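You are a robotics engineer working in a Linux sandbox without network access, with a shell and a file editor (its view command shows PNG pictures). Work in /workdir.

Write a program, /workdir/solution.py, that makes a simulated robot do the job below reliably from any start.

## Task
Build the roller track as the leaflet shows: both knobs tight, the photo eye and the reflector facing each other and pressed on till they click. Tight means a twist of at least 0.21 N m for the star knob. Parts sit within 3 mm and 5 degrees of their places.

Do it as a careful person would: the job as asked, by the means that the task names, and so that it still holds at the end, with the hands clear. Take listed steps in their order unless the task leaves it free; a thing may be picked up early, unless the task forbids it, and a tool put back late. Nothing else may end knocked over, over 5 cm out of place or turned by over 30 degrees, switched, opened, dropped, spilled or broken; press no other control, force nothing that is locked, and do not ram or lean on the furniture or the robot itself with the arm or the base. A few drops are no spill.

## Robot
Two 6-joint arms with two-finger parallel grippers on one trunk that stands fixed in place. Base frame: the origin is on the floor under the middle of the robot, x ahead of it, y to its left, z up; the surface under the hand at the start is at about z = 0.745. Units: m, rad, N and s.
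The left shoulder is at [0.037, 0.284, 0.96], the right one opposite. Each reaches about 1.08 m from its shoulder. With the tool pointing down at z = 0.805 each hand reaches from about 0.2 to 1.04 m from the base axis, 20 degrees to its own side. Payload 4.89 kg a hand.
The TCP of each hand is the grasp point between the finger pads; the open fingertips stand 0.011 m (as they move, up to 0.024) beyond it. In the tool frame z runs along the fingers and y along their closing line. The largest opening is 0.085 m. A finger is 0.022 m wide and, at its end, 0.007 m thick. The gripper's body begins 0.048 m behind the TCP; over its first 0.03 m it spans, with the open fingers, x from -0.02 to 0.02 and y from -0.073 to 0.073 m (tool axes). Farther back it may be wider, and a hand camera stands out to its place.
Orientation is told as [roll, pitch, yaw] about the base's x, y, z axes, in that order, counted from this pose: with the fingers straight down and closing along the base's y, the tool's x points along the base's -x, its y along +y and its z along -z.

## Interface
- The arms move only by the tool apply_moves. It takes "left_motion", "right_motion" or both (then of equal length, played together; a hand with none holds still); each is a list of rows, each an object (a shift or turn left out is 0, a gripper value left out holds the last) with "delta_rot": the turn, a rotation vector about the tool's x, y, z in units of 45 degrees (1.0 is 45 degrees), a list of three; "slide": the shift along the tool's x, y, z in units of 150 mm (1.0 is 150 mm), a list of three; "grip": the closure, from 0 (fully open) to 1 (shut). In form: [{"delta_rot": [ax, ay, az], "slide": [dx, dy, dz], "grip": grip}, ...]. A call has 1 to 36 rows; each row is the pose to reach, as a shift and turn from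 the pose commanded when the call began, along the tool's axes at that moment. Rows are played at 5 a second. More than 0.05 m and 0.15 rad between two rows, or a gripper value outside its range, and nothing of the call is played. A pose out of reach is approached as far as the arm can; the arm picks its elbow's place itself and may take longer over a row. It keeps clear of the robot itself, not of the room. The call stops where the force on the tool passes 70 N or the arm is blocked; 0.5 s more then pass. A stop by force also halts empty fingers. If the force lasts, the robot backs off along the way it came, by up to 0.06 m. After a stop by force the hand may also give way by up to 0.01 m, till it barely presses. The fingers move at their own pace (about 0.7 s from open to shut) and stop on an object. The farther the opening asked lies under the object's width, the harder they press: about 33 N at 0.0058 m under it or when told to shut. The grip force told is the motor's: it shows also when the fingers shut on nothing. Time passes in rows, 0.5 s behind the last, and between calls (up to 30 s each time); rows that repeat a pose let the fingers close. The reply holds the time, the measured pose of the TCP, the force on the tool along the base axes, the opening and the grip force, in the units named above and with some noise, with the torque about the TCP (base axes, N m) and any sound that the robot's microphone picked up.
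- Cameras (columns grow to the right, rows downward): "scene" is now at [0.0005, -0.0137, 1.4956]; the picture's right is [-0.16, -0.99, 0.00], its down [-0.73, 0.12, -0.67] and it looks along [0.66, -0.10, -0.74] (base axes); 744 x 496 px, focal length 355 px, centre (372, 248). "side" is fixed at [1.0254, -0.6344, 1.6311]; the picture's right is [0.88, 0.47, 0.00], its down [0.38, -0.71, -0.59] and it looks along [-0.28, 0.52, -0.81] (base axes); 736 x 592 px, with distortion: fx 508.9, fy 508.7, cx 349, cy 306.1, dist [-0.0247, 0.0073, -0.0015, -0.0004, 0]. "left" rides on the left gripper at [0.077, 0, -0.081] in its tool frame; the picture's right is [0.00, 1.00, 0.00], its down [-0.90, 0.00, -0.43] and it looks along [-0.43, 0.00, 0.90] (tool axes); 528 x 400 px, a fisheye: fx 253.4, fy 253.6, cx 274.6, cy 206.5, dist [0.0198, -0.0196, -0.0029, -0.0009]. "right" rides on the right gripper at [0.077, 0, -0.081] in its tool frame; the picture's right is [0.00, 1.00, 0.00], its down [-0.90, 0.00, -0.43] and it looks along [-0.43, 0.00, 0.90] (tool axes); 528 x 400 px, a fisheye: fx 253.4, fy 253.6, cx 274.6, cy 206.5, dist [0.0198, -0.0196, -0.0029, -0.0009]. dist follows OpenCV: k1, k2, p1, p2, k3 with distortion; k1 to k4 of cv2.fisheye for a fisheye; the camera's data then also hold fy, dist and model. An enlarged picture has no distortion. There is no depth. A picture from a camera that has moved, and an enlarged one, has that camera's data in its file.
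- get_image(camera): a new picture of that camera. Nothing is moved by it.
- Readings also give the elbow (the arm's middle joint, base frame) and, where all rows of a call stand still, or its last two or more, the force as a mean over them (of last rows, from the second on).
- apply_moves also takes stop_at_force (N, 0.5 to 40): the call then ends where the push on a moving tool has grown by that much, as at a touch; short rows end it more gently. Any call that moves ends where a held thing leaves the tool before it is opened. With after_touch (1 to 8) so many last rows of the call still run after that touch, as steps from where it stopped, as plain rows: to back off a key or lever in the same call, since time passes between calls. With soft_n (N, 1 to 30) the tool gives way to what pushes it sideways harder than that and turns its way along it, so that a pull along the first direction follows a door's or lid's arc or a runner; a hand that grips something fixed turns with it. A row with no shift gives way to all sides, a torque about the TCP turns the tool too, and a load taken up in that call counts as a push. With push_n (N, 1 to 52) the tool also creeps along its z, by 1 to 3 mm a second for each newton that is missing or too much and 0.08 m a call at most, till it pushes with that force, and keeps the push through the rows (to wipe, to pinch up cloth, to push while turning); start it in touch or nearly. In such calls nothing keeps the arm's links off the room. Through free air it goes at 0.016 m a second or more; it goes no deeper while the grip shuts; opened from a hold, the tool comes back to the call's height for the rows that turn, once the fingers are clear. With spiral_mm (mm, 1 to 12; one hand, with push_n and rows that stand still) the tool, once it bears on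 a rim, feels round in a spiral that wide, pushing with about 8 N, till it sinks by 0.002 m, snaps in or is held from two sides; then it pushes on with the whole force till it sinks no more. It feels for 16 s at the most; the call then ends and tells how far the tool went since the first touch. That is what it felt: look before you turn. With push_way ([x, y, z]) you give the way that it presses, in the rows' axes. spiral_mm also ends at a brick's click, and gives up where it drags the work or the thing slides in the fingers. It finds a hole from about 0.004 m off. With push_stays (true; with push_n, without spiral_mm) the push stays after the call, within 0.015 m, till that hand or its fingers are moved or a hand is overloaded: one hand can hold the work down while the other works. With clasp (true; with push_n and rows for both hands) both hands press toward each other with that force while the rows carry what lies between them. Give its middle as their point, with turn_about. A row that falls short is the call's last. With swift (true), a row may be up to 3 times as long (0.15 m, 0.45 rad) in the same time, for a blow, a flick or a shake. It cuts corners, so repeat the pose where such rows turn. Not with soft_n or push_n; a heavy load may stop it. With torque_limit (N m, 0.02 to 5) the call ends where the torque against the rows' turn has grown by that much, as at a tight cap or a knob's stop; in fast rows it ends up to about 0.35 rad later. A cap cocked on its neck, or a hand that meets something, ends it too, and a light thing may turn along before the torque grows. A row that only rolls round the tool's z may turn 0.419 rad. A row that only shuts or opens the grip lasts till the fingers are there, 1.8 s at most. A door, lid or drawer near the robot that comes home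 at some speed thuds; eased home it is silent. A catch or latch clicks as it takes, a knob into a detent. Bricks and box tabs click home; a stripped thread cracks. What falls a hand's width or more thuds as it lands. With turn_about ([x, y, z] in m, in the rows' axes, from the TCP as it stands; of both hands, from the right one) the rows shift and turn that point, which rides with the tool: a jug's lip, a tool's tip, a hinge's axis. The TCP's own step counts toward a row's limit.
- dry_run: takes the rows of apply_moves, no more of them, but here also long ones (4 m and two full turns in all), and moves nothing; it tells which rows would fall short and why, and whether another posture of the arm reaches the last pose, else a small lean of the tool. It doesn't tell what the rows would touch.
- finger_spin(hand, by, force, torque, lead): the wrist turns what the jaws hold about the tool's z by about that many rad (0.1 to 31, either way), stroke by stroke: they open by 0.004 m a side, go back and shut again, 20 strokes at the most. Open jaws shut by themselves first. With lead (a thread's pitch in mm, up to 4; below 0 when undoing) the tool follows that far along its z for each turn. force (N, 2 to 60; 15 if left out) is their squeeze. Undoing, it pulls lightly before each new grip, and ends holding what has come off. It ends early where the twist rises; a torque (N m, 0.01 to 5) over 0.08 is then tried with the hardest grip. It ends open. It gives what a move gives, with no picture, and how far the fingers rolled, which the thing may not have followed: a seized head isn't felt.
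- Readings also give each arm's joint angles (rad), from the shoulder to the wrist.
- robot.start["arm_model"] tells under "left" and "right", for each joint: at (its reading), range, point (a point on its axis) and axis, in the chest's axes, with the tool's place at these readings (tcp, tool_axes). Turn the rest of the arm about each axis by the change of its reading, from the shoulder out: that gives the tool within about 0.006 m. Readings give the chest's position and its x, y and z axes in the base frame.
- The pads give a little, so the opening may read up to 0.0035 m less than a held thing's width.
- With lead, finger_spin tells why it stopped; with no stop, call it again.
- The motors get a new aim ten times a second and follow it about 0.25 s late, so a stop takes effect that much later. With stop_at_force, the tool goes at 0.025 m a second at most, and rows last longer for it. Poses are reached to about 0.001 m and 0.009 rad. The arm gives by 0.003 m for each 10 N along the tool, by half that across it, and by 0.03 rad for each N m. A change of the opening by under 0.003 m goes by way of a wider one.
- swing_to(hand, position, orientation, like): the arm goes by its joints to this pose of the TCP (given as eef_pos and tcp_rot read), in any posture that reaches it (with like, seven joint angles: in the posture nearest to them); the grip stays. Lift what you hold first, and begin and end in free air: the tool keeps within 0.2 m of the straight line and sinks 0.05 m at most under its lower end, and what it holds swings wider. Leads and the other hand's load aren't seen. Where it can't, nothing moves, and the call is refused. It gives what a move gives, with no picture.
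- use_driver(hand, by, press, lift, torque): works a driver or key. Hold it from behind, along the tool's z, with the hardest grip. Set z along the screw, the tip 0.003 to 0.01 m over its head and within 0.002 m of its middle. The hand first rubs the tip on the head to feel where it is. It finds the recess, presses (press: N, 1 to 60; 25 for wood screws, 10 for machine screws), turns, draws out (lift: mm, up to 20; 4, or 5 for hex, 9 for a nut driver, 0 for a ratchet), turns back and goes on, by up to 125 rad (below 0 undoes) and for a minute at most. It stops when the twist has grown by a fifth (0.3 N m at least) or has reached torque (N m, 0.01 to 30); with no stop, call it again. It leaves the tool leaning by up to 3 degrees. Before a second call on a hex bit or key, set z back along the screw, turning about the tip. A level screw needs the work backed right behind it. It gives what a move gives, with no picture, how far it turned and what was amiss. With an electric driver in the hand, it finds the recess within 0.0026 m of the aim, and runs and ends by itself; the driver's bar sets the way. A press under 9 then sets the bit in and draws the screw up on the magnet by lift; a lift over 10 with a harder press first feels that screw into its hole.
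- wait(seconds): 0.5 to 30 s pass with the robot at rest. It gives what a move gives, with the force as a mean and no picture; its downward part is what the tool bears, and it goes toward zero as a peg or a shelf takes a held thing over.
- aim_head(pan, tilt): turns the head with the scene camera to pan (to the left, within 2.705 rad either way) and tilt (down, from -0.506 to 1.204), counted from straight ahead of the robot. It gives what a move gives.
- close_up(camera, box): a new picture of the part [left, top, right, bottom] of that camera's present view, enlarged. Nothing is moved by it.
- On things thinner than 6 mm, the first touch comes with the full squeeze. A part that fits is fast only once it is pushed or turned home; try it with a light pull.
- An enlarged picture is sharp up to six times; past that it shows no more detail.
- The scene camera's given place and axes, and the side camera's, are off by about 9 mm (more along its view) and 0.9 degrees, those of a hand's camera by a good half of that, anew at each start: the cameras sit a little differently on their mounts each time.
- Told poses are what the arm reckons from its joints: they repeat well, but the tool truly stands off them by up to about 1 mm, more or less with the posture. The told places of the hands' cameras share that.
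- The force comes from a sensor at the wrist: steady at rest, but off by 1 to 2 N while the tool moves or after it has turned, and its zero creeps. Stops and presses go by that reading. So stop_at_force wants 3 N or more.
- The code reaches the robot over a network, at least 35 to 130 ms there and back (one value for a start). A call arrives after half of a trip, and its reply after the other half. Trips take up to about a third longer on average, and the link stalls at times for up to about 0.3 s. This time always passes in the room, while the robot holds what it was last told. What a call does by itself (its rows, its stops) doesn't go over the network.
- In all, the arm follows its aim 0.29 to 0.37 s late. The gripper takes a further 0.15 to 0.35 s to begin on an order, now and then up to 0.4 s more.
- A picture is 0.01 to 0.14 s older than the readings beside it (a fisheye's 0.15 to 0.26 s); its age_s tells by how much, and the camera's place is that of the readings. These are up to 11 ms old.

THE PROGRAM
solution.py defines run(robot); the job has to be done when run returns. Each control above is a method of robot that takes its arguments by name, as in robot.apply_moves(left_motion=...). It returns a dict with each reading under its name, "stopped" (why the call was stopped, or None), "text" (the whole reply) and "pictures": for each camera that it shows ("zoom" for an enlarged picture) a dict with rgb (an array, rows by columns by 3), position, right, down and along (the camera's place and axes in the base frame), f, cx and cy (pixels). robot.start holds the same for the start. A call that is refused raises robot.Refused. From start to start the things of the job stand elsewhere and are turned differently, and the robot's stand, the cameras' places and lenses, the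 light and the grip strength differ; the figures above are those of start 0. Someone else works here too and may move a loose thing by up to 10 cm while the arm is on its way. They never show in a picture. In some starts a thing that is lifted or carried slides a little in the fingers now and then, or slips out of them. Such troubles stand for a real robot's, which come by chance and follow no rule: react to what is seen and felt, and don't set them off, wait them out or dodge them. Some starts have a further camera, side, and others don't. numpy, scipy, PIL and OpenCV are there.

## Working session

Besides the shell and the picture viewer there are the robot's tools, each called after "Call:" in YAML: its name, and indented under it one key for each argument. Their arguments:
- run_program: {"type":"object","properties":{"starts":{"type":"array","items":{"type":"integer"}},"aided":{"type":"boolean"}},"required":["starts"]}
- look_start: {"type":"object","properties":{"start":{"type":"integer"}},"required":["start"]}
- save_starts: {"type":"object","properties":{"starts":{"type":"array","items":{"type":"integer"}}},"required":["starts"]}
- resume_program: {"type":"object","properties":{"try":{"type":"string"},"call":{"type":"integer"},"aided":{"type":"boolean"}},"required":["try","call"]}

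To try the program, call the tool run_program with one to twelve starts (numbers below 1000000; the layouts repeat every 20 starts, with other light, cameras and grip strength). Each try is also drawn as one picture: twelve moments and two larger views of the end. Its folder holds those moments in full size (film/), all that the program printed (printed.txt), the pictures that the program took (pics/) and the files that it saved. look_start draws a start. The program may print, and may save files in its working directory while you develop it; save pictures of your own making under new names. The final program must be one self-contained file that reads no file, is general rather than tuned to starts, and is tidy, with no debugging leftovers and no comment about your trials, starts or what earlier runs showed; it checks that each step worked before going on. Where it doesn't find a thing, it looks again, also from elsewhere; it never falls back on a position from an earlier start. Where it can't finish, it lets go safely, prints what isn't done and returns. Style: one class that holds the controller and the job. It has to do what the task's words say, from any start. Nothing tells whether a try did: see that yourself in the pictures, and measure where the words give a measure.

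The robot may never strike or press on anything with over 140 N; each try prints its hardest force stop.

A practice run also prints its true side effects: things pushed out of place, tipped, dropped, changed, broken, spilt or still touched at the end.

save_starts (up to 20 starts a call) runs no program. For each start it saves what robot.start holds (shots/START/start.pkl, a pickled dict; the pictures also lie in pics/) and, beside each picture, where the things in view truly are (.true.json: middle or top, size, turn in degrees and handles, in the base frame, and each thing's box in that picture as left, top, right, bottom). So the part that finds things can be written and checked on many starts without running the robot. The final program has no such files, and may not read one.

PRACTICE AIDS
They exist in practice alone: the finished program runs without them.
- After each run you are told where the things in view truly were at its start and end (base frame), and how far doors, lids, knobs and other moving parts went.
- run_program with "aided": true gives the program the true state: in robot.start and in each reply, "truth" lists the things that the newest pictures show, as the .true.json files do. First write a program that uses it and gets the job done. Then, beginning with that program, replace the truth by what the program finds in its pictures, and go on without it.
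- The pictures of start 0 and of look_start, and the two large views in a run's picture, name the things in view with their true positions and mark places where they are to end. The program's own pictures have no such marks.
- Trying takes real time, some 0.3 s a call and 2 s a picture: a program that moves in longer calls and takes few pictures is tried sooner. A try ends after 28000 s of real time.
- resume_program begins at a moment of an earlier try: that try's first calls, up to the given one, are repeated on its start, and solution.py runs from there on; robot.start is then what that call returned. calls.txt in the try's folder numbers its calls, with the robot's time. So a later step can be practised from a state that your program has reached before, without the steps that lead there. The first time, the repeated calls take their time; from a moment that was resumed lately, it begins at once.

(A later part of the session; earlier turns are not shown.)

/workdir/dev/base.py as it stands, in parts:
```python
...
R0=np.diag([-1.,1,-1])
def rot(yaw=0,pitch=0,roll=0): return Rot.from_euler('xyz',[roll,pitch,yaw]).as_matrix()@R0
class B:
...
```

```bash
cat /workdir/runs/004*/printed.txt | cut -c1-170
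```

```text
move right n 5 t 1.7 err [-0.2  0.3 -0.1] [ 1.8  1.  -4. ] F [1.1, 0.1, -0.7] open 0.0851 None []
wait 2.7 [0.6097, -0.1497, 0.9798] [0.001, 0.0, 0.497] [0.236, 0.318, 0.0, 1.623, 1.939, 1.569, -0.26] [0.9, -0.2, -0.8]
wait 3.8 [0.6097, -0.1497, 0.9798] [0.001, 0.0, 0.497] [0.236, 0.318, 0.0, 1.623, 1.939, 1.569, -0.26] [1.1, -0.5, -0.8]
wait 4.8 [0.6097, -0.1497, 0.9798] [0.001, 0.002, 0.497] [0.236, 0.318, 0.0, 1.623, 1.939, 1.569, -0.26] [1.1, -0.4, -0.6]
zero 5.7 [0.6097, -0.1497, 0.9798] [0.001, 0.0, 0.497] [0.236, 0.318, 0.0, 1.623, 1.939, 1.569, -0.26] [1.2, -0.4, -0.8]
zero 6.5 [0.6097, -0.1497, 0.9798] [0.001, 0.002, 0.497] [0.236, 0.318, 0.0, 1.623, 1.939, 1.569, -0.26] [1.2, -0.3, -1.0]
zero 7.3 [0.6097, -0.1497, 0.9798] [0.001, 0.002, 0.497] [0.236, 0.318, 0.0, 1.623, 1.939, 1.569, -0.26] [1.0, -0.8, -0.7]
yaw+1 8.2 [0.6097, -0.1497, 0.9798] [0.001, 0.0, 0.497] [0.236, 0.318, 0.0, 1.623, 1.939, 1.569, -0.26] [0.9, -0.4, -0.8]
yaw+1 9.1 [0.6097, -0.1497, 0.9798] [0.001, 0.0, 0.497] [0.236, 0.318, 0.0, 1.623, 1.939, 1.569, -0.26] [0.8, -0.4, -0.5]
yaw+1 9.9 [0.6097, -0.1497, 0.9798] [0.002, 0.002, 0.506] [0.236, 0.318, 0.0, 1.623, 1.939, 1.569, -0.269] [1.4, 0.2, -0.8]
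yaw+1 10.8 [0.6097, -0.1497, 0.9798] [0.002, 0.002, 0.506] [0.236, 0.318, 0.0, 1.623, 1.939, 1.569, -0.269] [1.0, 0.1, -0.7]
yaw+1 11.6 [0.6097, -0.1497, 0.9798] [0.002, 0.002, 0.506] [0.236, 0.318, 0.0, 1.623, 1.939, 1.569, -0.269] [0.9, 0.1, -0.6]
yaw+1 12.5 [0.6097, -0.1497, 0.9798] [0.002, 0.002, 0.506] [0.236, 0.318, 0.0, 1.623, 1.939, 1.569, -0.269] [1.0, 0.2, -0.6]
yaw+1 13.3 [0.6097, -0.1497, 0.9798] [0.002, 0.002, 0.506] [0.236, 0.318, 0.0, 1.623, 1.939, 1.569, -0.269] [0.8, -0.1, -0.7]
yaw+1 14.2 [0.6097, -0.1497, 0.9798] [0.002, 0.002, 0.506] [0.236, 0.318, 0.0, 1.623, 1.939, 1.569, -0.269] [1.1, 0.2, -0.6]
yaw-1 15.0 [0.6097, -0.1497, 0.9798] [0.002, 0.002, 0.506] [0.236, 0.318, 0.0, 1.623, 1.939, 1.569, -0.269] [1.2, 0.2, -0.4]
yaw-1 15.8 [0.6097, -0.1497, 0.9798] [0.002, 0.002, 0.506] [0.236, 0.318, 0.0, 1.623, 1.939, 1.569, -0.269] [1.0, -0.1, -0.5]
yaw-1 16.7 [0.6097, -0.1497, 0.9798] [0.002, 0.002, 0.506] [0.236, 0.318, 0.0, 1.623, 1.939, 1.569, -0.269] [1.0, 0.0, -0.6]
yaw-1 17.6 [0.6097, -0.1497, 0.9798] [0.002, 0.002, 0.506] [0.236, 0.318, 0.0, 1.623, 1.939, 1.569, -0.269] [0.9, 0.0, -0.5]
yaw-1 18.4 [0.6097, -0.1497, 0.9798] [0.002, 0.002, 0.506] [0.236, 0.318, 0.0, 1.623, 1.939, 1.569, -0.269] [1.0, 0.0, -0.5]
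yaw-1 19.3 [0.6097, -0.1497, 0.9798] [0.002, 0.002, 0.506] [0.236, 0.318, 0.0, 1.623, 1.939, 1.569, -0.269] [1.1, 0.1, -0.7]
yaw-1 20.1 [0.6097, -0.1497, 0.9798] [0.002, 0.002, 0.506] [0.236, 0.318, 0.0, 1.623, 1.939, 1.569, -0.269] [1.3, 0.0, -0.3]
yaw-1 21.0 [0.6097, -0.1497, 0.9798] [0.002, 0.002, 0.506] [0.236, 0.318, 0.0, 1.623, 1.939, 1.569, -0.269] [1.1, 0.1, -0.4]
yaw+5 21.8 [0.6097, -0.1497, 0.9798] [0.002, 0.002, 0.506] [0.236, 0.318, 0.0, 1.623, 1.939, 1.569, -0.269] [1.1, 0.0, -0.3]
yaw+5 22.7 [0.6097, -0.1497, 0.9798] [0.002, 0.002, 0.506] [0.236, 0.318, 0.0, 1.623, 1.939, 1.569, -0.269] [0.9, -0.2, -0.1]
yaw+5 23.5 [0.6097, -0.1497, 0.9798] [0.002, 0.002, 0.515] [0.236, 0.318, 0.0, 1.623, 1.939, 1.569, -0.278] [1.0, -0.2, -0.6]
yaw+5 24.4 [0.6097, -0.1497, 0.9798] [0.002, 0.002, 0.524] [0.236, 0.318, 0.0, 1.623, 1.939, 1.569, -0.288] [1.1, 0.0, -0.7]
yaw-5 25.2 [0.6097, -0.1497, 0.9798] [0.002, 0.002, 0.515] [0.236, 0.318, 0.0, 1.623, 1.939, 1.569, -0.278] [0.9, 0.1, -1.1]
yaw-5 26.1 [0.6097, -0.1497, 0.9798] [0.002, 0.002, 0.515] [0.236, 0.318, 0.0, 1.623, 1.939, 1.569, -0.279] [0.9, -0.1, -1.0]
yaw-5 26.9 [0.6097, -0.1497, 0.9798] [0.002, 0.002, 0.506] [0.236, 0.318, 0.0, 1.623, 1.939, 1.569, -0.271] [0.6, -0.7, -0.8]
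yaw-5 27.8 [0.6097, -0.1497, 0.9798] [0.002, 0.002, 0.506] [0.236, 0.318, 0.0, 1.623, 1.939, 1.569, -0.271] [0.7, -0.2, -0.8]
x+.3 28.6 [0.6097, -0.1497, 0.9798] [0.002, 0.002, 0.506] [0.236, 0.318, 0.0, 1.623, 1.939, 1.569, -0.271] [0.6, 0.0, -0.5]
x+.3 29.5 [0.6108, -0.1499, 0.98] [0.002, 0.002, 0.506] [0.236, 0.319, 0.0, 1.621, 1.939, 1.569, -0.271] [1.2, -0.3, -1.6]
x+.3 30.3 [0.6107, -0.1499, 0.98] [0.002, 0.002, 0.506] [0.236, 0.319, 0.0, 1.621, 1.939, 1.569, -0.271] [1.0, -0.2, -1.3]
x+.3 31.1 [0.6107, -0.1499, 0.98] [0.002, 0.002, 0.506] [0.236, 0.319, 0.0, 1.621, 1.939, 1.569, -0.271] [1.2, -0.3, -1.2]
x+.3 32.0 [0.6107, -0.1499, 0.98] [0.002, 0.002, 0.506] [0.236, 0.319, 0.0, 1.621, 1.939, 1.569, -0.271] [1.2, -0.3, -1.1]
x+.3 32.8 [0.6121, -0.1489, 0.9799] [0.002, 0.002, 0.506] [0.236, 0.323, 0.0, 1.616, 1.937, 1.569, -0.269] [0.5, -0.3, -0.8]
x-.3 33.7 [0.612, -0.149, 0.9799] [0.002, 0.002, 0.506] [0.236, 0.323, 0.0, 1.616, 1.937, 1.569, -0.269] [0.8, -0.3, -1.1]
x-.3 34.5 [0.6107, -0.1498, 0.9796] [0.002, 0.0, 0.506] [0.236, 0.319, 0.0, 1.621, 1.939, 1.569, -0.271] [0.7, -0.4, -0.7]
x-.3 35.4 [0.6108, -0.1498, 0.9796] [0.002, 0.002, 0.506] [0.236, 0.319, 0.0, 1.621, 1.939, 1.569, -0.271] [1.1, -0.1, -0.7]
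x-.3 36.4 [0.6108, -0.1498, 0.9797] [0.002, 0.002, 0.506] [0.236, 0.319, 0.0, 1.621, 1.939, 1.569, -0.271] [0.9, -0.1, -0.4]
x-.3 37.2 [0.6108, -0.1498, 0.9797] [0.002, 0.002, 0.506] [0.236, 0.319, 0.0, 1.621, 1.939, 1.569, -0.271] [0.8, -0.1, -0.5]
x-.3 38.1 [0.6098, -0.1496, 0.9796] [0.002, 0.002, 0.506] [0.236, 0.318, 0.0, 1.623, 1.939, 1.569, -0.271] [1.0, 0.3, -0.7]
dn5 38.9 [0.6099, -0.1496, 0.9757] [0.002, 0.002, 0.506] [0.236, 0.321, 0.0, 1.63, 1.95, 1.569, -0.271] [0.7, -0.2, -0.4]
dn5 39.8 [0.61, -0.1499, 0.9707] [0.002, 0.0, 0.498] [0.236, 0.326, 0.0, 1.637, 1.963, 1.569, -0.262] [0.9, 0.3, -0.8]
dn5 40.6 [0.6098, -0.1496, 0.9651] [0.002, 0.001, 0.498] [0.236, 0.33, 0.0, 1.646, 1.974, 1.569, -0.262] [0.7, 0.1, -0.8]
dn5 41.5 [0.6098, -0.1496, 0.9601] [0.002, 0.0, 0.498] [0.236, 0.335, 0.0, 1.653, 1.988, 1.569, -0.262] [1.2, -0.4, -0.7]
dn5 42.4 [0.61, -0.1497, 0.9551] [0.002, 0.0, 0.498] [0.236, 0.34, 0.0, 1.66, 2.0, 1.569, -0.262] [0.7, -0.2, -0.7]
dn5 43.3 [0.61, -0.1496, 0.9498] [0.002, 0.001, 0.498] [0.236, 0.346, 0.0, 1.667, 2.012, 1.569, -0.262] [1.1, -0.4, -0.8]
up5 44.1 [0.6099, -0.1497, 0.9551] [0.002, 0.0, 0.498] [0.236, 0.34, 0.0, 1.662, 2.0, 1.569, -0.262] [0.8, -0.5, -0.6]
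up5 45.0 [0.6098, -0.1495, 0.9603] [0.002, 0.0, 0.498] [0.236, 0.335, 0.0, 1.653, 1.988, 1.569, -0.262] [1.1, -0.3, -1.1]
up5 45.9 [0.6099, -0.1495, 0.9655] [0.002, 0.0, 0.498] [0.236, 0.33, 0.0, 1.646, 1.976, 1.569, -0.262] [1.0, -0.2, -0.7]
zero5 47.5 [0.6099, -0.1495, 0.9653] [0.002, 0.0, 0.498] [0.236, 0.33, 0.0, 1.646, 1.976, 1.569, -0.262] [1.1, 0.1, -0.9]
zero5 49.2 [0.6099, -0.1495, 0.9653] [0.002, 0.0, 0.498] [0.236, 0.33, 0.0, 1.646, 1.976, 1.569, -0.262] [1.2, 0.1, -0.8]
zero5 50.8 [0.6099, -0.1495, 0.9653] [0.002, 0.0, 0.498] [0.236, 0.33, 0.0, 1.646, 1.976, 1.569, -0.262] [1.1, -0.1, -0.7]
```

```bash
cd /workdir && cat dev/base.py > solution.py; cat >> solution.py <<'EOF'
def run(robot):
    b=B(robot)
    h='right'
    rng=np.random.default_rng(0)
    out=[]
    for yaw in (0.3,1.5,-2.0):
        p=np.array([0.6103,-0.1504,0.9802]); R=rot(yaw)
        r=robot.swing_to(hand=h,position=p.tolist(),orientation=[0,0,yaw])
        out.append(('swing',r['time_s'],p,R,r[h+'_eef_pos'],r[h+'_tcp_rot'],r[h+'_joint angles']))
        for i in range(22):
            p2=np.array([0.61,-0.15,0.98])+rng.uniform(-.012,.012,3); R2=rot(yaw+rng.uniform(-.05,.05))
            d=R.T@(p2-p); w=Rot.from_matrix(R.T@R2).as_rotvec()
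            r=robot.apply_moves(right_motion=[{'slide':(d/.15).tolist(),'delta_rot':(w/(np.pi/4)).tolist()}]*(1+i%2))
            p,R=p2,R2
            out.append(('move',r['time_s'],p,R,r[h+'_eef_pos'],r[h+'_tcp_rot'],r[h+'_joint angles']))
        for i in range(3):
            p2=np.array([0.61,-0.15,0.98])+rng.uniform(-.003,.003,3); y2=yaw+rng.uniform(-.02,.02); R2=rot(y2)
            r=robot.swing_to(hand=h,position=p2.tolist(),orientation=[0,0,y2])
            out.append(('swing',r['time_s'],p2,R2,r[h+'_eef_pos'],r[h+'_tcp_rot'],r[h+'_joint angles']))
    pickle.dump(out,open('out.pkl','wb'))
EOF
```

```text
(no output)
```

Call:
run_program:
  starts: [0]
  aided: true

```text
start 0: the program ran to its end; ended at 79 s after 78 calls; force stops 0; side effects: none; picture: runs/005_start0/film.png
truly, at the start (base frame, m): track bed middle [0.609, -0.052, 0.788], turned -80.0 degrees; side frame middle [0.672, -0.247, 0.762], turned 3.0 degrees; guide rail middle [0.779, -0.355, 0.754], turned -6.0 degrees; side frame middle [0.793, -0.298, 0.762], turned -4.0 degrees; guide rail middle [0.699, -0.483, 0.754], turned -158.0 degrees; conveyor roller middle [0.644, 0.34, 0.757], turned -84.0 degrees; conveyor roller middle [0.683, 0.182, 0.763], turned 2.0 degrees; conveyor roller middle [0.735, 0.184, 0.763], turned 2.0 degrees; conveyor roller middle [0.787, 0.186, 0.763], turned 2.0 degrees; conveyor roller middle [0.875, 0.286, 0.757], turned 165.0 degrees; end stop middle [0.755, -0.151, 0.771], turned -10.0 degrees; star knob middle [0.757, 0.012, 0.753], turned 167.0 degrees; star knob middle [0.861, -0.156, 0.753], turned 152.0 degrees; photo eye middle [0.845, -0.041, 0.76], turned 4.0 degrees; reflector middle [0.843, 0.075, 0.76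], turned 78.0 degrees; roller cradle middle [0.735, 0.184, 0.755], turned -88.0 degrees
truly, at the end (base frame, m): track bed middle [0.609, -0.052, 0.788], turned -80.0 degrees; side frame middle [0.672, -0.247, 0.762], turned 3.0 degrees; guide rail middle [0.779, -0.355, 0.754], turned -6.0 degrees; side frame middle [0.793, -0.298, 0.762], turned -4.0 degrees; guide rail middle [0.699, -0.483, 0.754], turned -158.0 degrees; conveyor roller middle [0.644, 0.34, 0.757], turned -84.0 degrees; conveyor roller middle [0.683, 0.182, 0.763], turned 2.0 degrees; conveyor roller middle [0.735, 0.184, 0.763], turned 2.0 degrees; conveyor roller middle [0.787, 0.186, 0.763], turned 2.0 degrees; conveyor roller middle [0.875, 0.286, 0.757], turned 165.0 degrees; end stop middle [0.755, -0.151, 0.771], turned -10.0 degrees; star knob middle [0.757, 0.012, 0.753], turned 167.0 degrees; star knob middle [0.861, -0.156, 0.753], turned 152.0 degrees; photo eye middle [0.845, -0.041, 0.76], turned 4.0 degrees; reflector middle [0.843, 0.075, 0.76], turned 78.0 degrees; roller cradle middle [0.735, 0.184, 0.755], turned -88.0 degrees
```

```bash
cd /workdir; cat > /tmp/q.py <<'EOF'
import sys; sys.path.insert(0,'dev')
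from base import *
import glob
np.set_printoptions(suppress=True,precision=2,linewidth=200)
o=pickle.load(open(glob.glob('runs/005*/out.pkl')[0],'rb'))
for i,(k,t,p,R,mp,mr,q) in enumerate(o):
    if k=='move' and i%26>11: continue
    Rm=Rot.from_euler('xyz',mr).as_matrix()@R0
    print(k,t,p*1000,np.array(mp)*1000,'yaw %.2f'%np.degrees(Rot.from_matrix(R@R0).as_euler('xyz')[2]),np.degrees(mr),np.degrees(Rot.from_matrix(Rm).as_rotvec()))
E=np.array([np.r_[(np.array(mp)-p)*1000,Rot.from_matrix(Rot.from_euler('xyz',mr).as_matrix()@R0@R.T).as_rotvec()*1000] for k,t,p,R,mp,mr,q in o])
for j in range(3): print(E[j*26:j*26+23].mean(0),E[j*26:j*26+23].std(0))
EOF
python3 /tmp/q.py
```

```text
swing 1.4 [ 610.3 -150.4  980.2] [ 610.4 -150.1  979.8] yaw 17.19 [-0.17  0.   17.07] [-26.72 177.98  -0.27]
move 2.2 [ 613.29 -155.53  968.98] [ 613.6 -155.3  969.4] yaw 14.42 [-0.11 -0.11 14.38] [-22.51 178.46  -0.16]
move 3.3 [ 617.52 -140.09  982.56] [ 617.3 -139.9  982.9] yaw 18.50 [-0.06  0.   18.28] [-28.59 177.71  -0.09]
move 4.1 [ 611.05 -139.56  987.58] [ 610.9 -139.   988. ] yaw 14.34 [-0.11 -0.11 14.32] [-22.43 178.47  -0.16]
move 5.2 [ 618.58 -161.19  985.51] [ 618.3 -161.2  986. ] yaw 15.33 [-0.11  0.   15.3 ] [-23.96 178.38  -0.18]
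move 6.0 [ 618.72 -149.    975.19] [ 618.  -149.2  975.4] yaw 16.75 [-0.06  0.   16.9 ] [-26.45 178.04  -0.09]
move 7.1 [ 598.68 -159.02  984.09] [ 598.4 -158.8  984. ] yaw 18.03 [-0.11 -0.11 17.88] [-27.95 177.68  -0.15]
move 8.0 [ 612.77 -152.79  991.93] [ 612.3 -152.5  991.4] yaw 19.94 [-0.11  0.   20.  ] [-31.25 177.25  -0.18]
move 9.0 [ 614.45 -146.39  984.52] [ 614.7 -146.4  984.3] yaw 16.55 [-0.11  0.   16.73] [-26.18 178.07  -0.18]
move 9.9 [ 601.24 -144.68  980.61] [ 601.2 -144.4  981.1] yaw 16.10 [-0.11 -0.11 16.33] [-25.54 178.05  -0.15]
move 10.9 [ 609.66 -140.65  990.42] [ 609.4 -140.6  990.2] yaw 16.37 [-0.11  0.   16.21] [-25.38 178.18  -0.18]
move 11.8 [ 611.72 -154.28  982.26] [ 611.6 -154.2  982.2] yaw 16.26 [-0.11  0.   16.27] [-25.47 178.17  -0.18]
swing 23.2 [ 607.69 -148.63  982.56] [ 607.9 -149.1  982.9] yaw 18.26 [ 0.   -0.11 18.33] [-28.66 177.59   0.03]
swing 24.0 [ 607.09 -147.82  982.89] [ 606.9 -148.   983. ] yaw 18.24 [-0.11 -0.11 18.33] [-28.66 177.57  -0.15]
swing 24.9 [ 607.89 -147.16  982.34] [ 608.4 -147.   982.9] yaw 17.93 [-0.11 -0.11 17.82] [-27.86 177.7   -0.15]
swing 27.1 [ 610.3 -150.4  980.2] [ 610.6 -150.8  980.6] yaw 85.94 [ 0.11 -0.11 85.77] [-122.49  131.88    0.25]
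move 27.9 [ 609.52 -156.42  987.25] [ 609.6 -156.2  987.1] yaw 88.37 [ 0.11 -0.23 88.41] [-125.44  128.97    0.38]
move 29.0 [ 604.39 -149.07  978.63] [ 604.5 -148.7  978.4] yaw 88.41 [ 0.11 -0.11 88.41] [-125.5   129.03    0.25]
move 29.9 [ 598.97 -144.43  982.74] [ 598.9 -144.2  982.6] yaw 83.24 [ 0.   -0.11 83.42] [-119.71  134.31    0.12]
move 30.9 [ 615.26 -161.62  986.19] [ 615.4 -161.4  986.3] yaw 86.02 [ 0.11 -0.11 86.23] [-123.02  131.39    0.25]
move 31.7 [ 620.3  -160.41  988.19] [ 620.2 -160.7  987.6] yaw 83.46 [ 0.06 -0.11 83.48] [-119.8   134.28    0.19]
move 32.8 [ 606.26 -151.67  991.19] [ 606.1 -152.2  991.1] yaw 86.30 [ 0.11 -0.11 86.23] [-123.02  131.39    0.25]
move 33.6 [ 604.21 -156.2   989.31] [ 604.4 -156.3  988.8] yaw 84.37 [ 0.11 -0.11 84.51] [-121.03  133.22    0.25]
move 34.7 [ 600.99 -155.08  982.07] [ 601.1 -155.1  981.9] yaw 86.25 [ 0.11 -0.11 86.  ] [-122.76  131.64    0.25]
move 35.5 [ 617.43 -148.55  974.92] [ 617.5 -148.5  975.3] yaw 85.44 [ 0.11 -0.11 85.54] [-122.23  132.13    0.25]
move 36.6 [ 617.63 -146.96  991.02] [ 617.4 -147.3  991.1] yaw 85.20 [ 0.11 -0.11 85.54] [-122.23  132.13    0.25]
move 37.4 [ 611.26 -147.75  988.36] [ 611.1 -147.9  988.1] yaw 83.91 [ 0.11 -0.11 83.82] [-120.23  133.94    0.25]
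swing 48.9 [ 610.37 -149.53  978.16] [ 610.2 -150.   978.2] yaw 86.00 [ 0.   -0.17 86.  ] [-122.68  131.55    0.18]
swing 49.8 [ 610.14 -152.47  982.89] [ 609.7 -151.9  983.2] yaw 86.11 [ 0.   -0.17 85.89] [-122.54  131.67    0.18]
swing 50.6 [ 607.04 -148.36  982.87] [ 607.3 -148.6  982.2] yaw 86.15 [ 0.   -0.17 85.89] [-122.54  131.67    0.18]
swing 55.4 [ 610.3 -150.4  980.2] [ 610.1 -150.3  980.3] yaw -114.59 [   0.      0.   -114.59] [151.46  97.25   0.  ]
move 56.2 [ 605.67 -157.5   984.14] [ 605.8 -157.9  983.8] yaw -116.34 [   0.      0.   -116.08] [152.72  95.28   0.  ]
move 57.4 [ 611.86 -147.55  991.1 ] [ 611.6 -147.   990.8] yaw -117.04 [   0.     -0.11 -117.23] [153.61  93.71  -0.15]
move 58.2 [ 610.   -144.14  972.25] [ 610.2 -143.7  972.3] yaw -115.23 [   0.     -0.11 -115.51] [152.19  96.01  -0.15]
move 59.2 [ 599.51 -144.58  970.11] [ 599.5 -144.1  970.1] yaw -115.19 [   0.      0.   -115.51] [152.24  96.04   0.  ]
move 60.1 [ 618.96 -150.66  989.9 ] [ 619.3 -150.8  989.9] yaw -113.07 [  -0.11    0.   -113.27] [-150.26  -98.94    0.1 ]
move 61.1 [ 619.97 -158.94  969.77] [ 619.9 -158.9  969.5] yaw -117.05 [   0.    0. -117.] [153.47  94.05   0.  ]
move 62.0 [ 618.85 -146.78  979.92] [ 618.6 -146.8  980.2] yaw -116.52 [   0.     -0.11 -116.48] [153.    94.71  -0.15]
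move 63.0 [ 614.17 -154.37  985.06] [ 614.1 -154.3  985. ] yaw -114.82 [   0.      0.   -114.88] [151.71  96.88   0.  ]
move 63.9 [ 610.18 -143.05  970.23] [ 610.3 -143.   969.8] yaw -114.14 [   0.     -0.11 -114.02] [150.92  97.98  -0.15]
move 64.9 [ 602.73 -142.6   979.73] [ 602.9 -143.1  979.5] yaw -111.79 [   0.      0.   -112.07] [149.29 100.56   0.  ]
move 65.8 [ 602.39 -138.89  987.22] [ 602.4 -138.7  986.9] yaw -114.70 [   0.     -0.11 -114.71] [151.51  97.07  -0.15]
swing 77.2 [ 610.42 -152.44  979.35] [ 610.1 -152.3  979.3] yaw -115.57 [   0.      0.11 -115.51] [-152.19  -96.01   -0.15]
swing 78.1 [ 609.86 -150.43  979.54] [ 610.3 -150.2  979.5] yaw -114.39 [   0.      0.11 -114.59] [-151.41  -97.22   -0.15]
swing 79.0 [ 607.74 -147.4   981.1 ] [ 607.6 -147.9  981.5] yaw -113.85 [   0.      0.11 -114.02] [-150.92  -97.98   -0.15]
[-0.29  0.11  0.03 -1.49 -1.5   0.27] [0.32 0.25 0.32 0.68 0.94 2.15]
[ 0.05 -0.04  0.01  2.85  0.88  0.79] [0.25 0.29 0.34 0.85 0.95 2.47]
[ 0.01  0.06  0.05 -0.33  0.35 -0.35] [0.16 0.31 0.31 0.81 0.58 2.62]
```

```bash
cd /workdir
cat > dev/base.py <<'EOF'
import numpy as np, cv2, pickle, time
from scipy.spatial.transform import Rotation as Rot
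R0=np.diag([-1.,1,-1])
def rot(yaw=0,pitch=0,roll=0): return Rot.from_euler('xyz',[roll,pitch,yaw]).as_matrix()@R0
class B:
    def __init__(s,robot):
        s.r=robot; s.last=robot.start; s.log=[]; s.f=open('dev.txt','w')
        s.cmd={h:s.pose(h) for h in ('left','right')}
    def say(s,*a): print(*a,file=s.f,flush=True)
    def pose(s,h):
        return np.array(s.last[h+'_eef_pos']), Rot.from_euler('xyz',s.last[h+'_tcp_rot']).as_matrix()@R0
    def move(s,h,p=None,R=None,grip=None,step=0.04,hold=0,**kw):
        p0,Ra=s.cmd[h]
        p=p0 if p is None else np.array(p,float); R=Ra if R is None else R
        d=Ra.T@(p-p0); w=Rot.from_matrix(Ra.T@R).as_rotvec()
        n=int(max(1,np.ceil(np.linalg.norm(d)/step),np.ceil(np.linalg.norm(w)/0.14)))
        rows=[{'slide':(d*k/n/0.15).tolist(),'delta_rot':(w*k/n/(np.pi/4)).tolist()} for k in list(range(1,n+1))+[n]*hold]
        if grip is not None:
            for r in rows: r['grip']=grip
        s.last=s.r.apply_moves(**{h+'_motion':rows},**kw)
        p1,R1=s.pose(h)
        s.cmd[h]=(p,R) if not s.last['stopped'] else (p1,R1)
        s.say('move',h,'n',n,'t',s.last['time_s'],np.round(p1,4),'err',np.round((p1-p)*1000,1),np.round(Rot.from_matrix(R1@R.T).as_rotvec()*1000,1),'F',s.last[h+'_force'],'T',s.last[h+'_wrist_torque'],'open',s.last[h+'_opening'],s.last[h+'_grip_force'],s.last['stopped'],{k:v for k,v in s.last.items() if not k.startswith(('left','right','chest','head','time','text','stopped','truth','pictures'))})
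        return s.last
    def zoom(s,cam,box,tag=''):
        r=s.r.close_up(camera=cam,box=box); s.log.append((tag,cam,box,r,s.last)); return r
    def pic(s,cam,tag=''):
        r=s.r.get_image(camera=cam); s.log.append((tag,cam,None,r,s.last)); return r
    def save(s): pickle.dump(s.log,open('log.pkl','wb'))
    def look(s,h,target,yaw,height,ahead,size,tag=''):
        """TCP at height above target, target `ahead` along tool x; zoom box of that size round it"""
        R=rot(yaw); p=np.array(target)-R[:,0]*ahead+[0,0,height]
        s.move(h,p,R,hold=1)
        c=np.array([ahead-0.0763,0,height+0.0813]); a=np.arctan2(-c[0],c[2])-0.4445
        u,v=274.6,206.5+253.4*a
        return s.zoom(h,[u-size/2,max(0,v-size/2),u+size/2,min(400,v+size/2)],tag)
EOF
cat dev/base.py > solution.py; cat >> solution.py <<'EOF'
def run(robot):
    b=B(robot)
    h='right'
    b.move('left',[0.45,0.55,1.1],rot())
    bed=[0.609,-0.052,0.76]
    for yaw,ht in ((0.17,0.30),(0.17,0.15),(1.74,0.25),(2.9,0.2),(1.0,0.2),(-1.4,0.25),(-2.6,0.2)):
        b.move(h,R=rot((yaw+Rot.from_matrix(b.cmd[h][1]@R0).as_euler('xyz')[2])/2))
        b.look(h,bed,yaw,ht,0.05,260 if ht>.16 else 330,'bed')
    b.move(h,R=rot(-1.3))
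    c,s=np.cos(np.radians(-80)),np.sin(np.radians(-80))
    for x,y in ((.13,.045),(-.13,-.045)):
        b.look(h,[.609+c*x-s*y,-.052+s*x+c*y,0.795],0.17,0.09,-0.03,130,'post')
    b.look(h,[0.672,-0.247,0.765],0,0.2,0.07,250,'frame')
    b.look(h,[0.672,-0.247,0.765],-1.5,0.16,0.02,290,'frame')
    b.look(h,[0.57,-0.252,0.765],-1.5,0.1,-0.05,100,'frame')
    b.look(h,[0.57,-0.252,0.779],-1.5,0.07,0.076,120,'frame')
    b.look(h,[0.699,-0.483,0.755],-1.2,0.16,0.02,290,'rail')
    for tag,t in (('stop',[0.755,-0.151,0.771]),('knob',[0.757,0.012,0.753]),('eye',[0.845,-0.041,0.76]),('refl',[0.843,0.075,0.76]),('roller',[0.683,0.182,0.763])):
        big=tag in('stop','roller')
        for yaw,ahead in ((-1.3,0.0),(0,0.076),(1.2,0.0)):
            b.look(h,t,yaw,0.12,ahead,150 if big else 70,tag)
    b.move(h,[0.5,-0.2,1.0],rot(0))
    for g in (0,0.5,0.8,1.0):
        b.move(h,grip=g,hold=2)
        b.zoom(h,[155,190,395,400] if g<0.6 else [215,225,335,345],'grip%.1f'%g)
    b.move(h,[0.5,-0.1,1.1],rot(0,-0.9),grip=0.7)
    b.zoom('scene',[300,20,520,200],'hand')
    b.move(h,[0.5,-0.1,1.1],rot(1.57,0),grip=0.7)
    b.zoom('scene',[300,20,520,200],'hand')
    b.save()
EOF
python3 - <<'EOF'
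import pickle,numpy as np
np.set_printoptions(suppress=True,precision=4,linewidth=200)
for s in range(0,20,3):
    d=pickle.load(open(f'/workdir/shots/{s}/start.pkl','rb'))
    for h in ('left','right'):
        p=d['pictures'][h]; R=np.array(d['arm_model'][h]['tool_axes']).T
        print(s,h,R.T@(p['position']-d[h+'_eef_pos']),R.T@p['along'],R.T@p['right'],p['f'],p['cx'],p['cy'],p['rgb'].shape,d['pictures']['scene']['f'],d['pictures']['scene']['rgb'].shape)
EOF
```

```text
0 left [ 0.0765  0.0008 -0.0811] [-0.4298 -0.0006  0.903 ] [0.0003 1.     0.0008] 253.4 274.6 206.5 (400, 528, 3) 355.1 (496, 744, 3)
0 right [ 0.0762  0.0006 -0.0813] [-0.4294 -0.0003  0.9031] [0.0004 1.     0.0005] 253.4 274.6 206.5 (400, 528, 3) 355.1 (496, 744, 3)
3 left [ 0.0774  0.0006 -0.0811] [-0.4291 -0.0011  0.9033] [-0.001   1.      0.0008] 253.4 274.6 206.5 (400, 528, 3) 290.0 (496, 744, 3)
3 right [ 0.0768  0.0007 -0.0813] [-0.4292 -0.0007  0.9032] [-0.0009  1.      0.0003] 253.4 274.6 206.5 (400, 528, 3) 290.0 (496, 744, 3)
6 left [ 0.0762 -0.0001 -0.0807] [-0.4297 -0.0009  0.903 ] [0.0001 1.     0.0012] 253.4 274.6 206.5 (400, 528, 3) 358.7 (496, 744, 3)
6 right [ 0.0762 -0.0003 -0.0815] [-0.4296 -0.0012  0.903 ] [-0.      1.      0.0013] 253.4 274.6 206.5 (400, 528, 3) 358.7 (496, 744, 3)
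9 left [ 0.0774 -0.0002 -0.0808] [-0.4302  0.0001  0.9027] [0.0011 1.     0.0004] 253.4 274.6 206.5 (400, 528, 3) 335.2 (496, 744, 3)
9 right [ 0.078  -0.0001 -0.0814] [-0.4301  0.0001  0.9028] [0.0012 1.     0.0005] 253.4 274.6 206.5 (400, 528, 3) 335.2 (496, 744, 3)
12 left [ 0.0774 -0.0007 -0.0808] [-0.4319  0.0012  0.9019] [ 0.0008  1.     -0.001 ] 253.4 274.6 206.5 (400, 528, 3) 367.8 (496, 744, 3)
12 right [ 0.0771 -0.0003 -0.0816] [-0.4318  0.0013  0.902 ] [ 0.001  1.    -0.001] 253.4 274.6 206.5 (400, 528, 3) 367.8 (496, 744, 3)
15 left [ 0.0776  0.0007 -0.0807] [-0.4288  0.0002  0.9034] [0.0011 1.     0.0003] 253.4 274.6 206.5 (400, 528, 3) 330.3 (496, 744, 3)
15 right [ 0.0774  0.0007 -0.0813] [-0.4288  0.0003  0.9034] [0.0011 1.     0.0002] 253.4 274.6 206.5 (400, 528, 3) 330.3 (496, 744, 3)
18 left [ 0.0766 -0.0008 -0.081 ] [-0.4309  0.0011  0.9023] [ 0.0008  1.     -0.0009] 253.4 274.6 206.5 (400, 528, 3) 351.7 (496, 744, 3)
18 right [ 0.0768 -0.0005 -0.0818] [-0.4309  0.0007  0.9025] [ 0.0008  1.     -0.0004] 253.4 274.6 206.5 (400, 528, 3) 351.7 (496, 744, 3)
```

Call:
run_program:
  starts: [0]
  aided: true

```text
start 0: the program ran to its end; ended at 103 s after 80 calls; force stops 0; side effects: none; picture: runs/006_start0/film.png
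truly, at the start (base frame, m): track bed middle [0.609, -0.052, 0.788], turned -80.0 degrees; side frame middle [0.672, -0.247, 0.762], turned 3.0 degrees; guide rail middle [0.779, -0.355, 0.754], turned -6.0 degrees; side frame middle [0.793, -0.298, 0.762], turned -4.0 degrees; guide rail middle [0.699, -0.483, 0.754], turned -158.0 degrees; conveyor roller middle [0.644, 0.34, 0.757], turned -84.0 degrees; conveyor roller middle [0.683, 0.182, 0.763], turned 2.0 degrees; conveyor roller middle [0.735, 0.184, 0.763], turned 2.0 degrees; conveyor roller middle [0.787, 0.186, 0.763], turned 2.0 degrees; conveyor roller middle [0.875, 0.286, 0.757], turned 165.0 degrees; end stop middle [0.755, -0.151, 0.771], turned -10.0 degrees; star knob middle [0.757, 0.012, 0.753], turned 167.0 degrees; star knob middle [0.861, -0.156, 0.753], turned 152.0 degrees; photo eye middle [0.845, -0.041, 0.76], turned 4.0 degrees; reflector middle [0.843, 0.075, 0.76], turned 78.0 degrees; roller cradle middle [0.735, 0.184, 0.755], turned -88.0 degrees
truly, at the end (base frame, m): track bed middle [0.609, -0.052, 0.788], turned -80.0 degrees; side frame middle [0.672, -0.247, 0.762], turned 3.0 degrees; guide rail middle [0.779, -0.355, 0.754], turned -6.0 degrees; side frame middle [0.793, -0.298, 0.762], turned -4.0 degrees; guide rail middle [0.699, -0.483, 0.754], turned -158.0 degrees; conveyor roller middle [0.644, 0.34, 0.757], turned -84.0 degrees; conveyor roller middle [0.683, 0.182, 0.763], turned 2.0 degrees; conveyor roller middle [0.735, 0.184, 0.763], turned 2.0 degrees; conveyor roller middle [0.787, 0.186, 0.763], turned 2.0 degrees; conveyor roller middle [0.875, 0.286, 0.757], turned 165.0 degrees; end stop middle [0.755, -0.151, 0.771], turned -10.0 degrees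; star knob middle [0.757, 0.012, 0.753], turned 167.0 degrees; star knob middle [0.861, -0.156, 0.753], turned 152.0 degrees; photo eye middle [0.845, -0.041, 0.76], turned 4.0 degrees; reflector middle [0.843, 0.075, 0.76], turned 78.0 degrees; roller cradle middle [0.735, 0.184, 0.755], turned -88.0 degrees
```

```bash
cd /workdir && cat > dev/mont.py <<'EOF'
import sys,cv2,numpy as np
def mont(ims,cols,out,size=None,labels=None):
    ims=[i.copy() if size is None else cv2.resize(i,size,interpolation=cv2.INTER_AREA) for i in ims]
    H=max(i.shape[0] for i in ims); W=max(i.shape[1] for i in ims)
    rows=(len(ims)+cols-1)//cols
    m=np.zeros((rows*H,cols*W,3),np.uint8)
    for k,i in enumerate(ims):
        if labels: cv2.putText(i,str(labels[k]),(3,14),0,0.5,(255,0,255),1,cv2.LINE_AA)
        m[k//cols*H:k//cols*H+i.shape[0],k%cols*W:k%cols*W+i.shape[1]]=i
    cv2.imwrite(out,m[...,::-1])
EOF
cat > /tmp/v.py <<'EOF'
import sys; sys.path.insert(0,'dev')
from base import *; from mont import mont
np.set_printoptions(suppress=True,precision=4,linewidth=200)
L=pickle.load(open('runs/006_start0/log.pkl','rb'))
for i,(tag,cam,box,r,last) in enumerate(L):
    p=r['pictures']['zoom']; R=Rot.from_euler('xyz',last['right_tcp_rot']).as_matrix()@R0
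    if i%4==0: print(i,tag,np.round(box),p['rgb'].shape,p['f'],p['cx'],p['cy'],R.T@(p['position']-last['right_eef_pos']),R.T@p['along'])
ims=[l[3]['pictures']['zoom']['rgb'] for l in L]
mont(ims[7:13],3,'/tmp/a.png',labels=range(7,13))
mont(ims[14:29],5,'/tmp/b.png',size=(380,380),labels=range(14,29))
mont(ims[29:],3,'/tmp/c.png',labels=range(29,40))
EOF
python3 /tmp/v.py
```

```text
0 bed [145.   0. 405. 241.] (528, 528, 3) 344.0 263.8 447.4 [ 0.0764  0.     -0.0813] [-0.4291 -0.      0.9033]
4 bed [145.   0. 405. 247.] (528, 528, 3) 344.0 263.8 442.7 [ 0.0761 -0.0001 -0.0817] [-0.4285  0.0002  0.9036]
8 post [210. 170. 340. 300.] (528, 528, 3) 962.6 263.8 146.9 [ 0.0759  0.0003 -0.0814] [-0.4292  0.0001  0.9032]
12 frame [215.  34. 335. 154.] (528, 528, 3) 862.1 263.8 707.4 [ 0.0773  0.0006 -0.0814] [-0.4313 -0.0003  0.9022]
16 stop [200. 111. 350. 261.] (528, 528, 3) 826.0 263.8 340.2 [ 0.0762 -0.0003 -0.0817] [-0.4294  0.0003  0.9032]
20 eye [240. 151. 310. 221.] (528, 528, 3) 1869.1 263.8 421.3 [ 0.0772  0.0007 -0.0813] [-0.4305  0.0005  0.9026]
24 refl [240.  59. 310. 129.] (528, 528, 3) 1535.6 263.8 1009.9 [ 0.0763  0.0007 -0.0813] [-0.4293 -0.0003  0.9031]
28 roller [200. 111. 350. 261.] (528, 528, 3) 826.0 263.8 340.2 [ 0.0769  0.001  -0.0816] [-0.4299 -0.0014  0.9028]
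32 grip1.0 [215 225 335 345] (528, 528, 3) 969.0 262.0 -71.1 [ 0.0768  0.0005 -0.0815] [-0.4308 -0.0003  0.9025]
```

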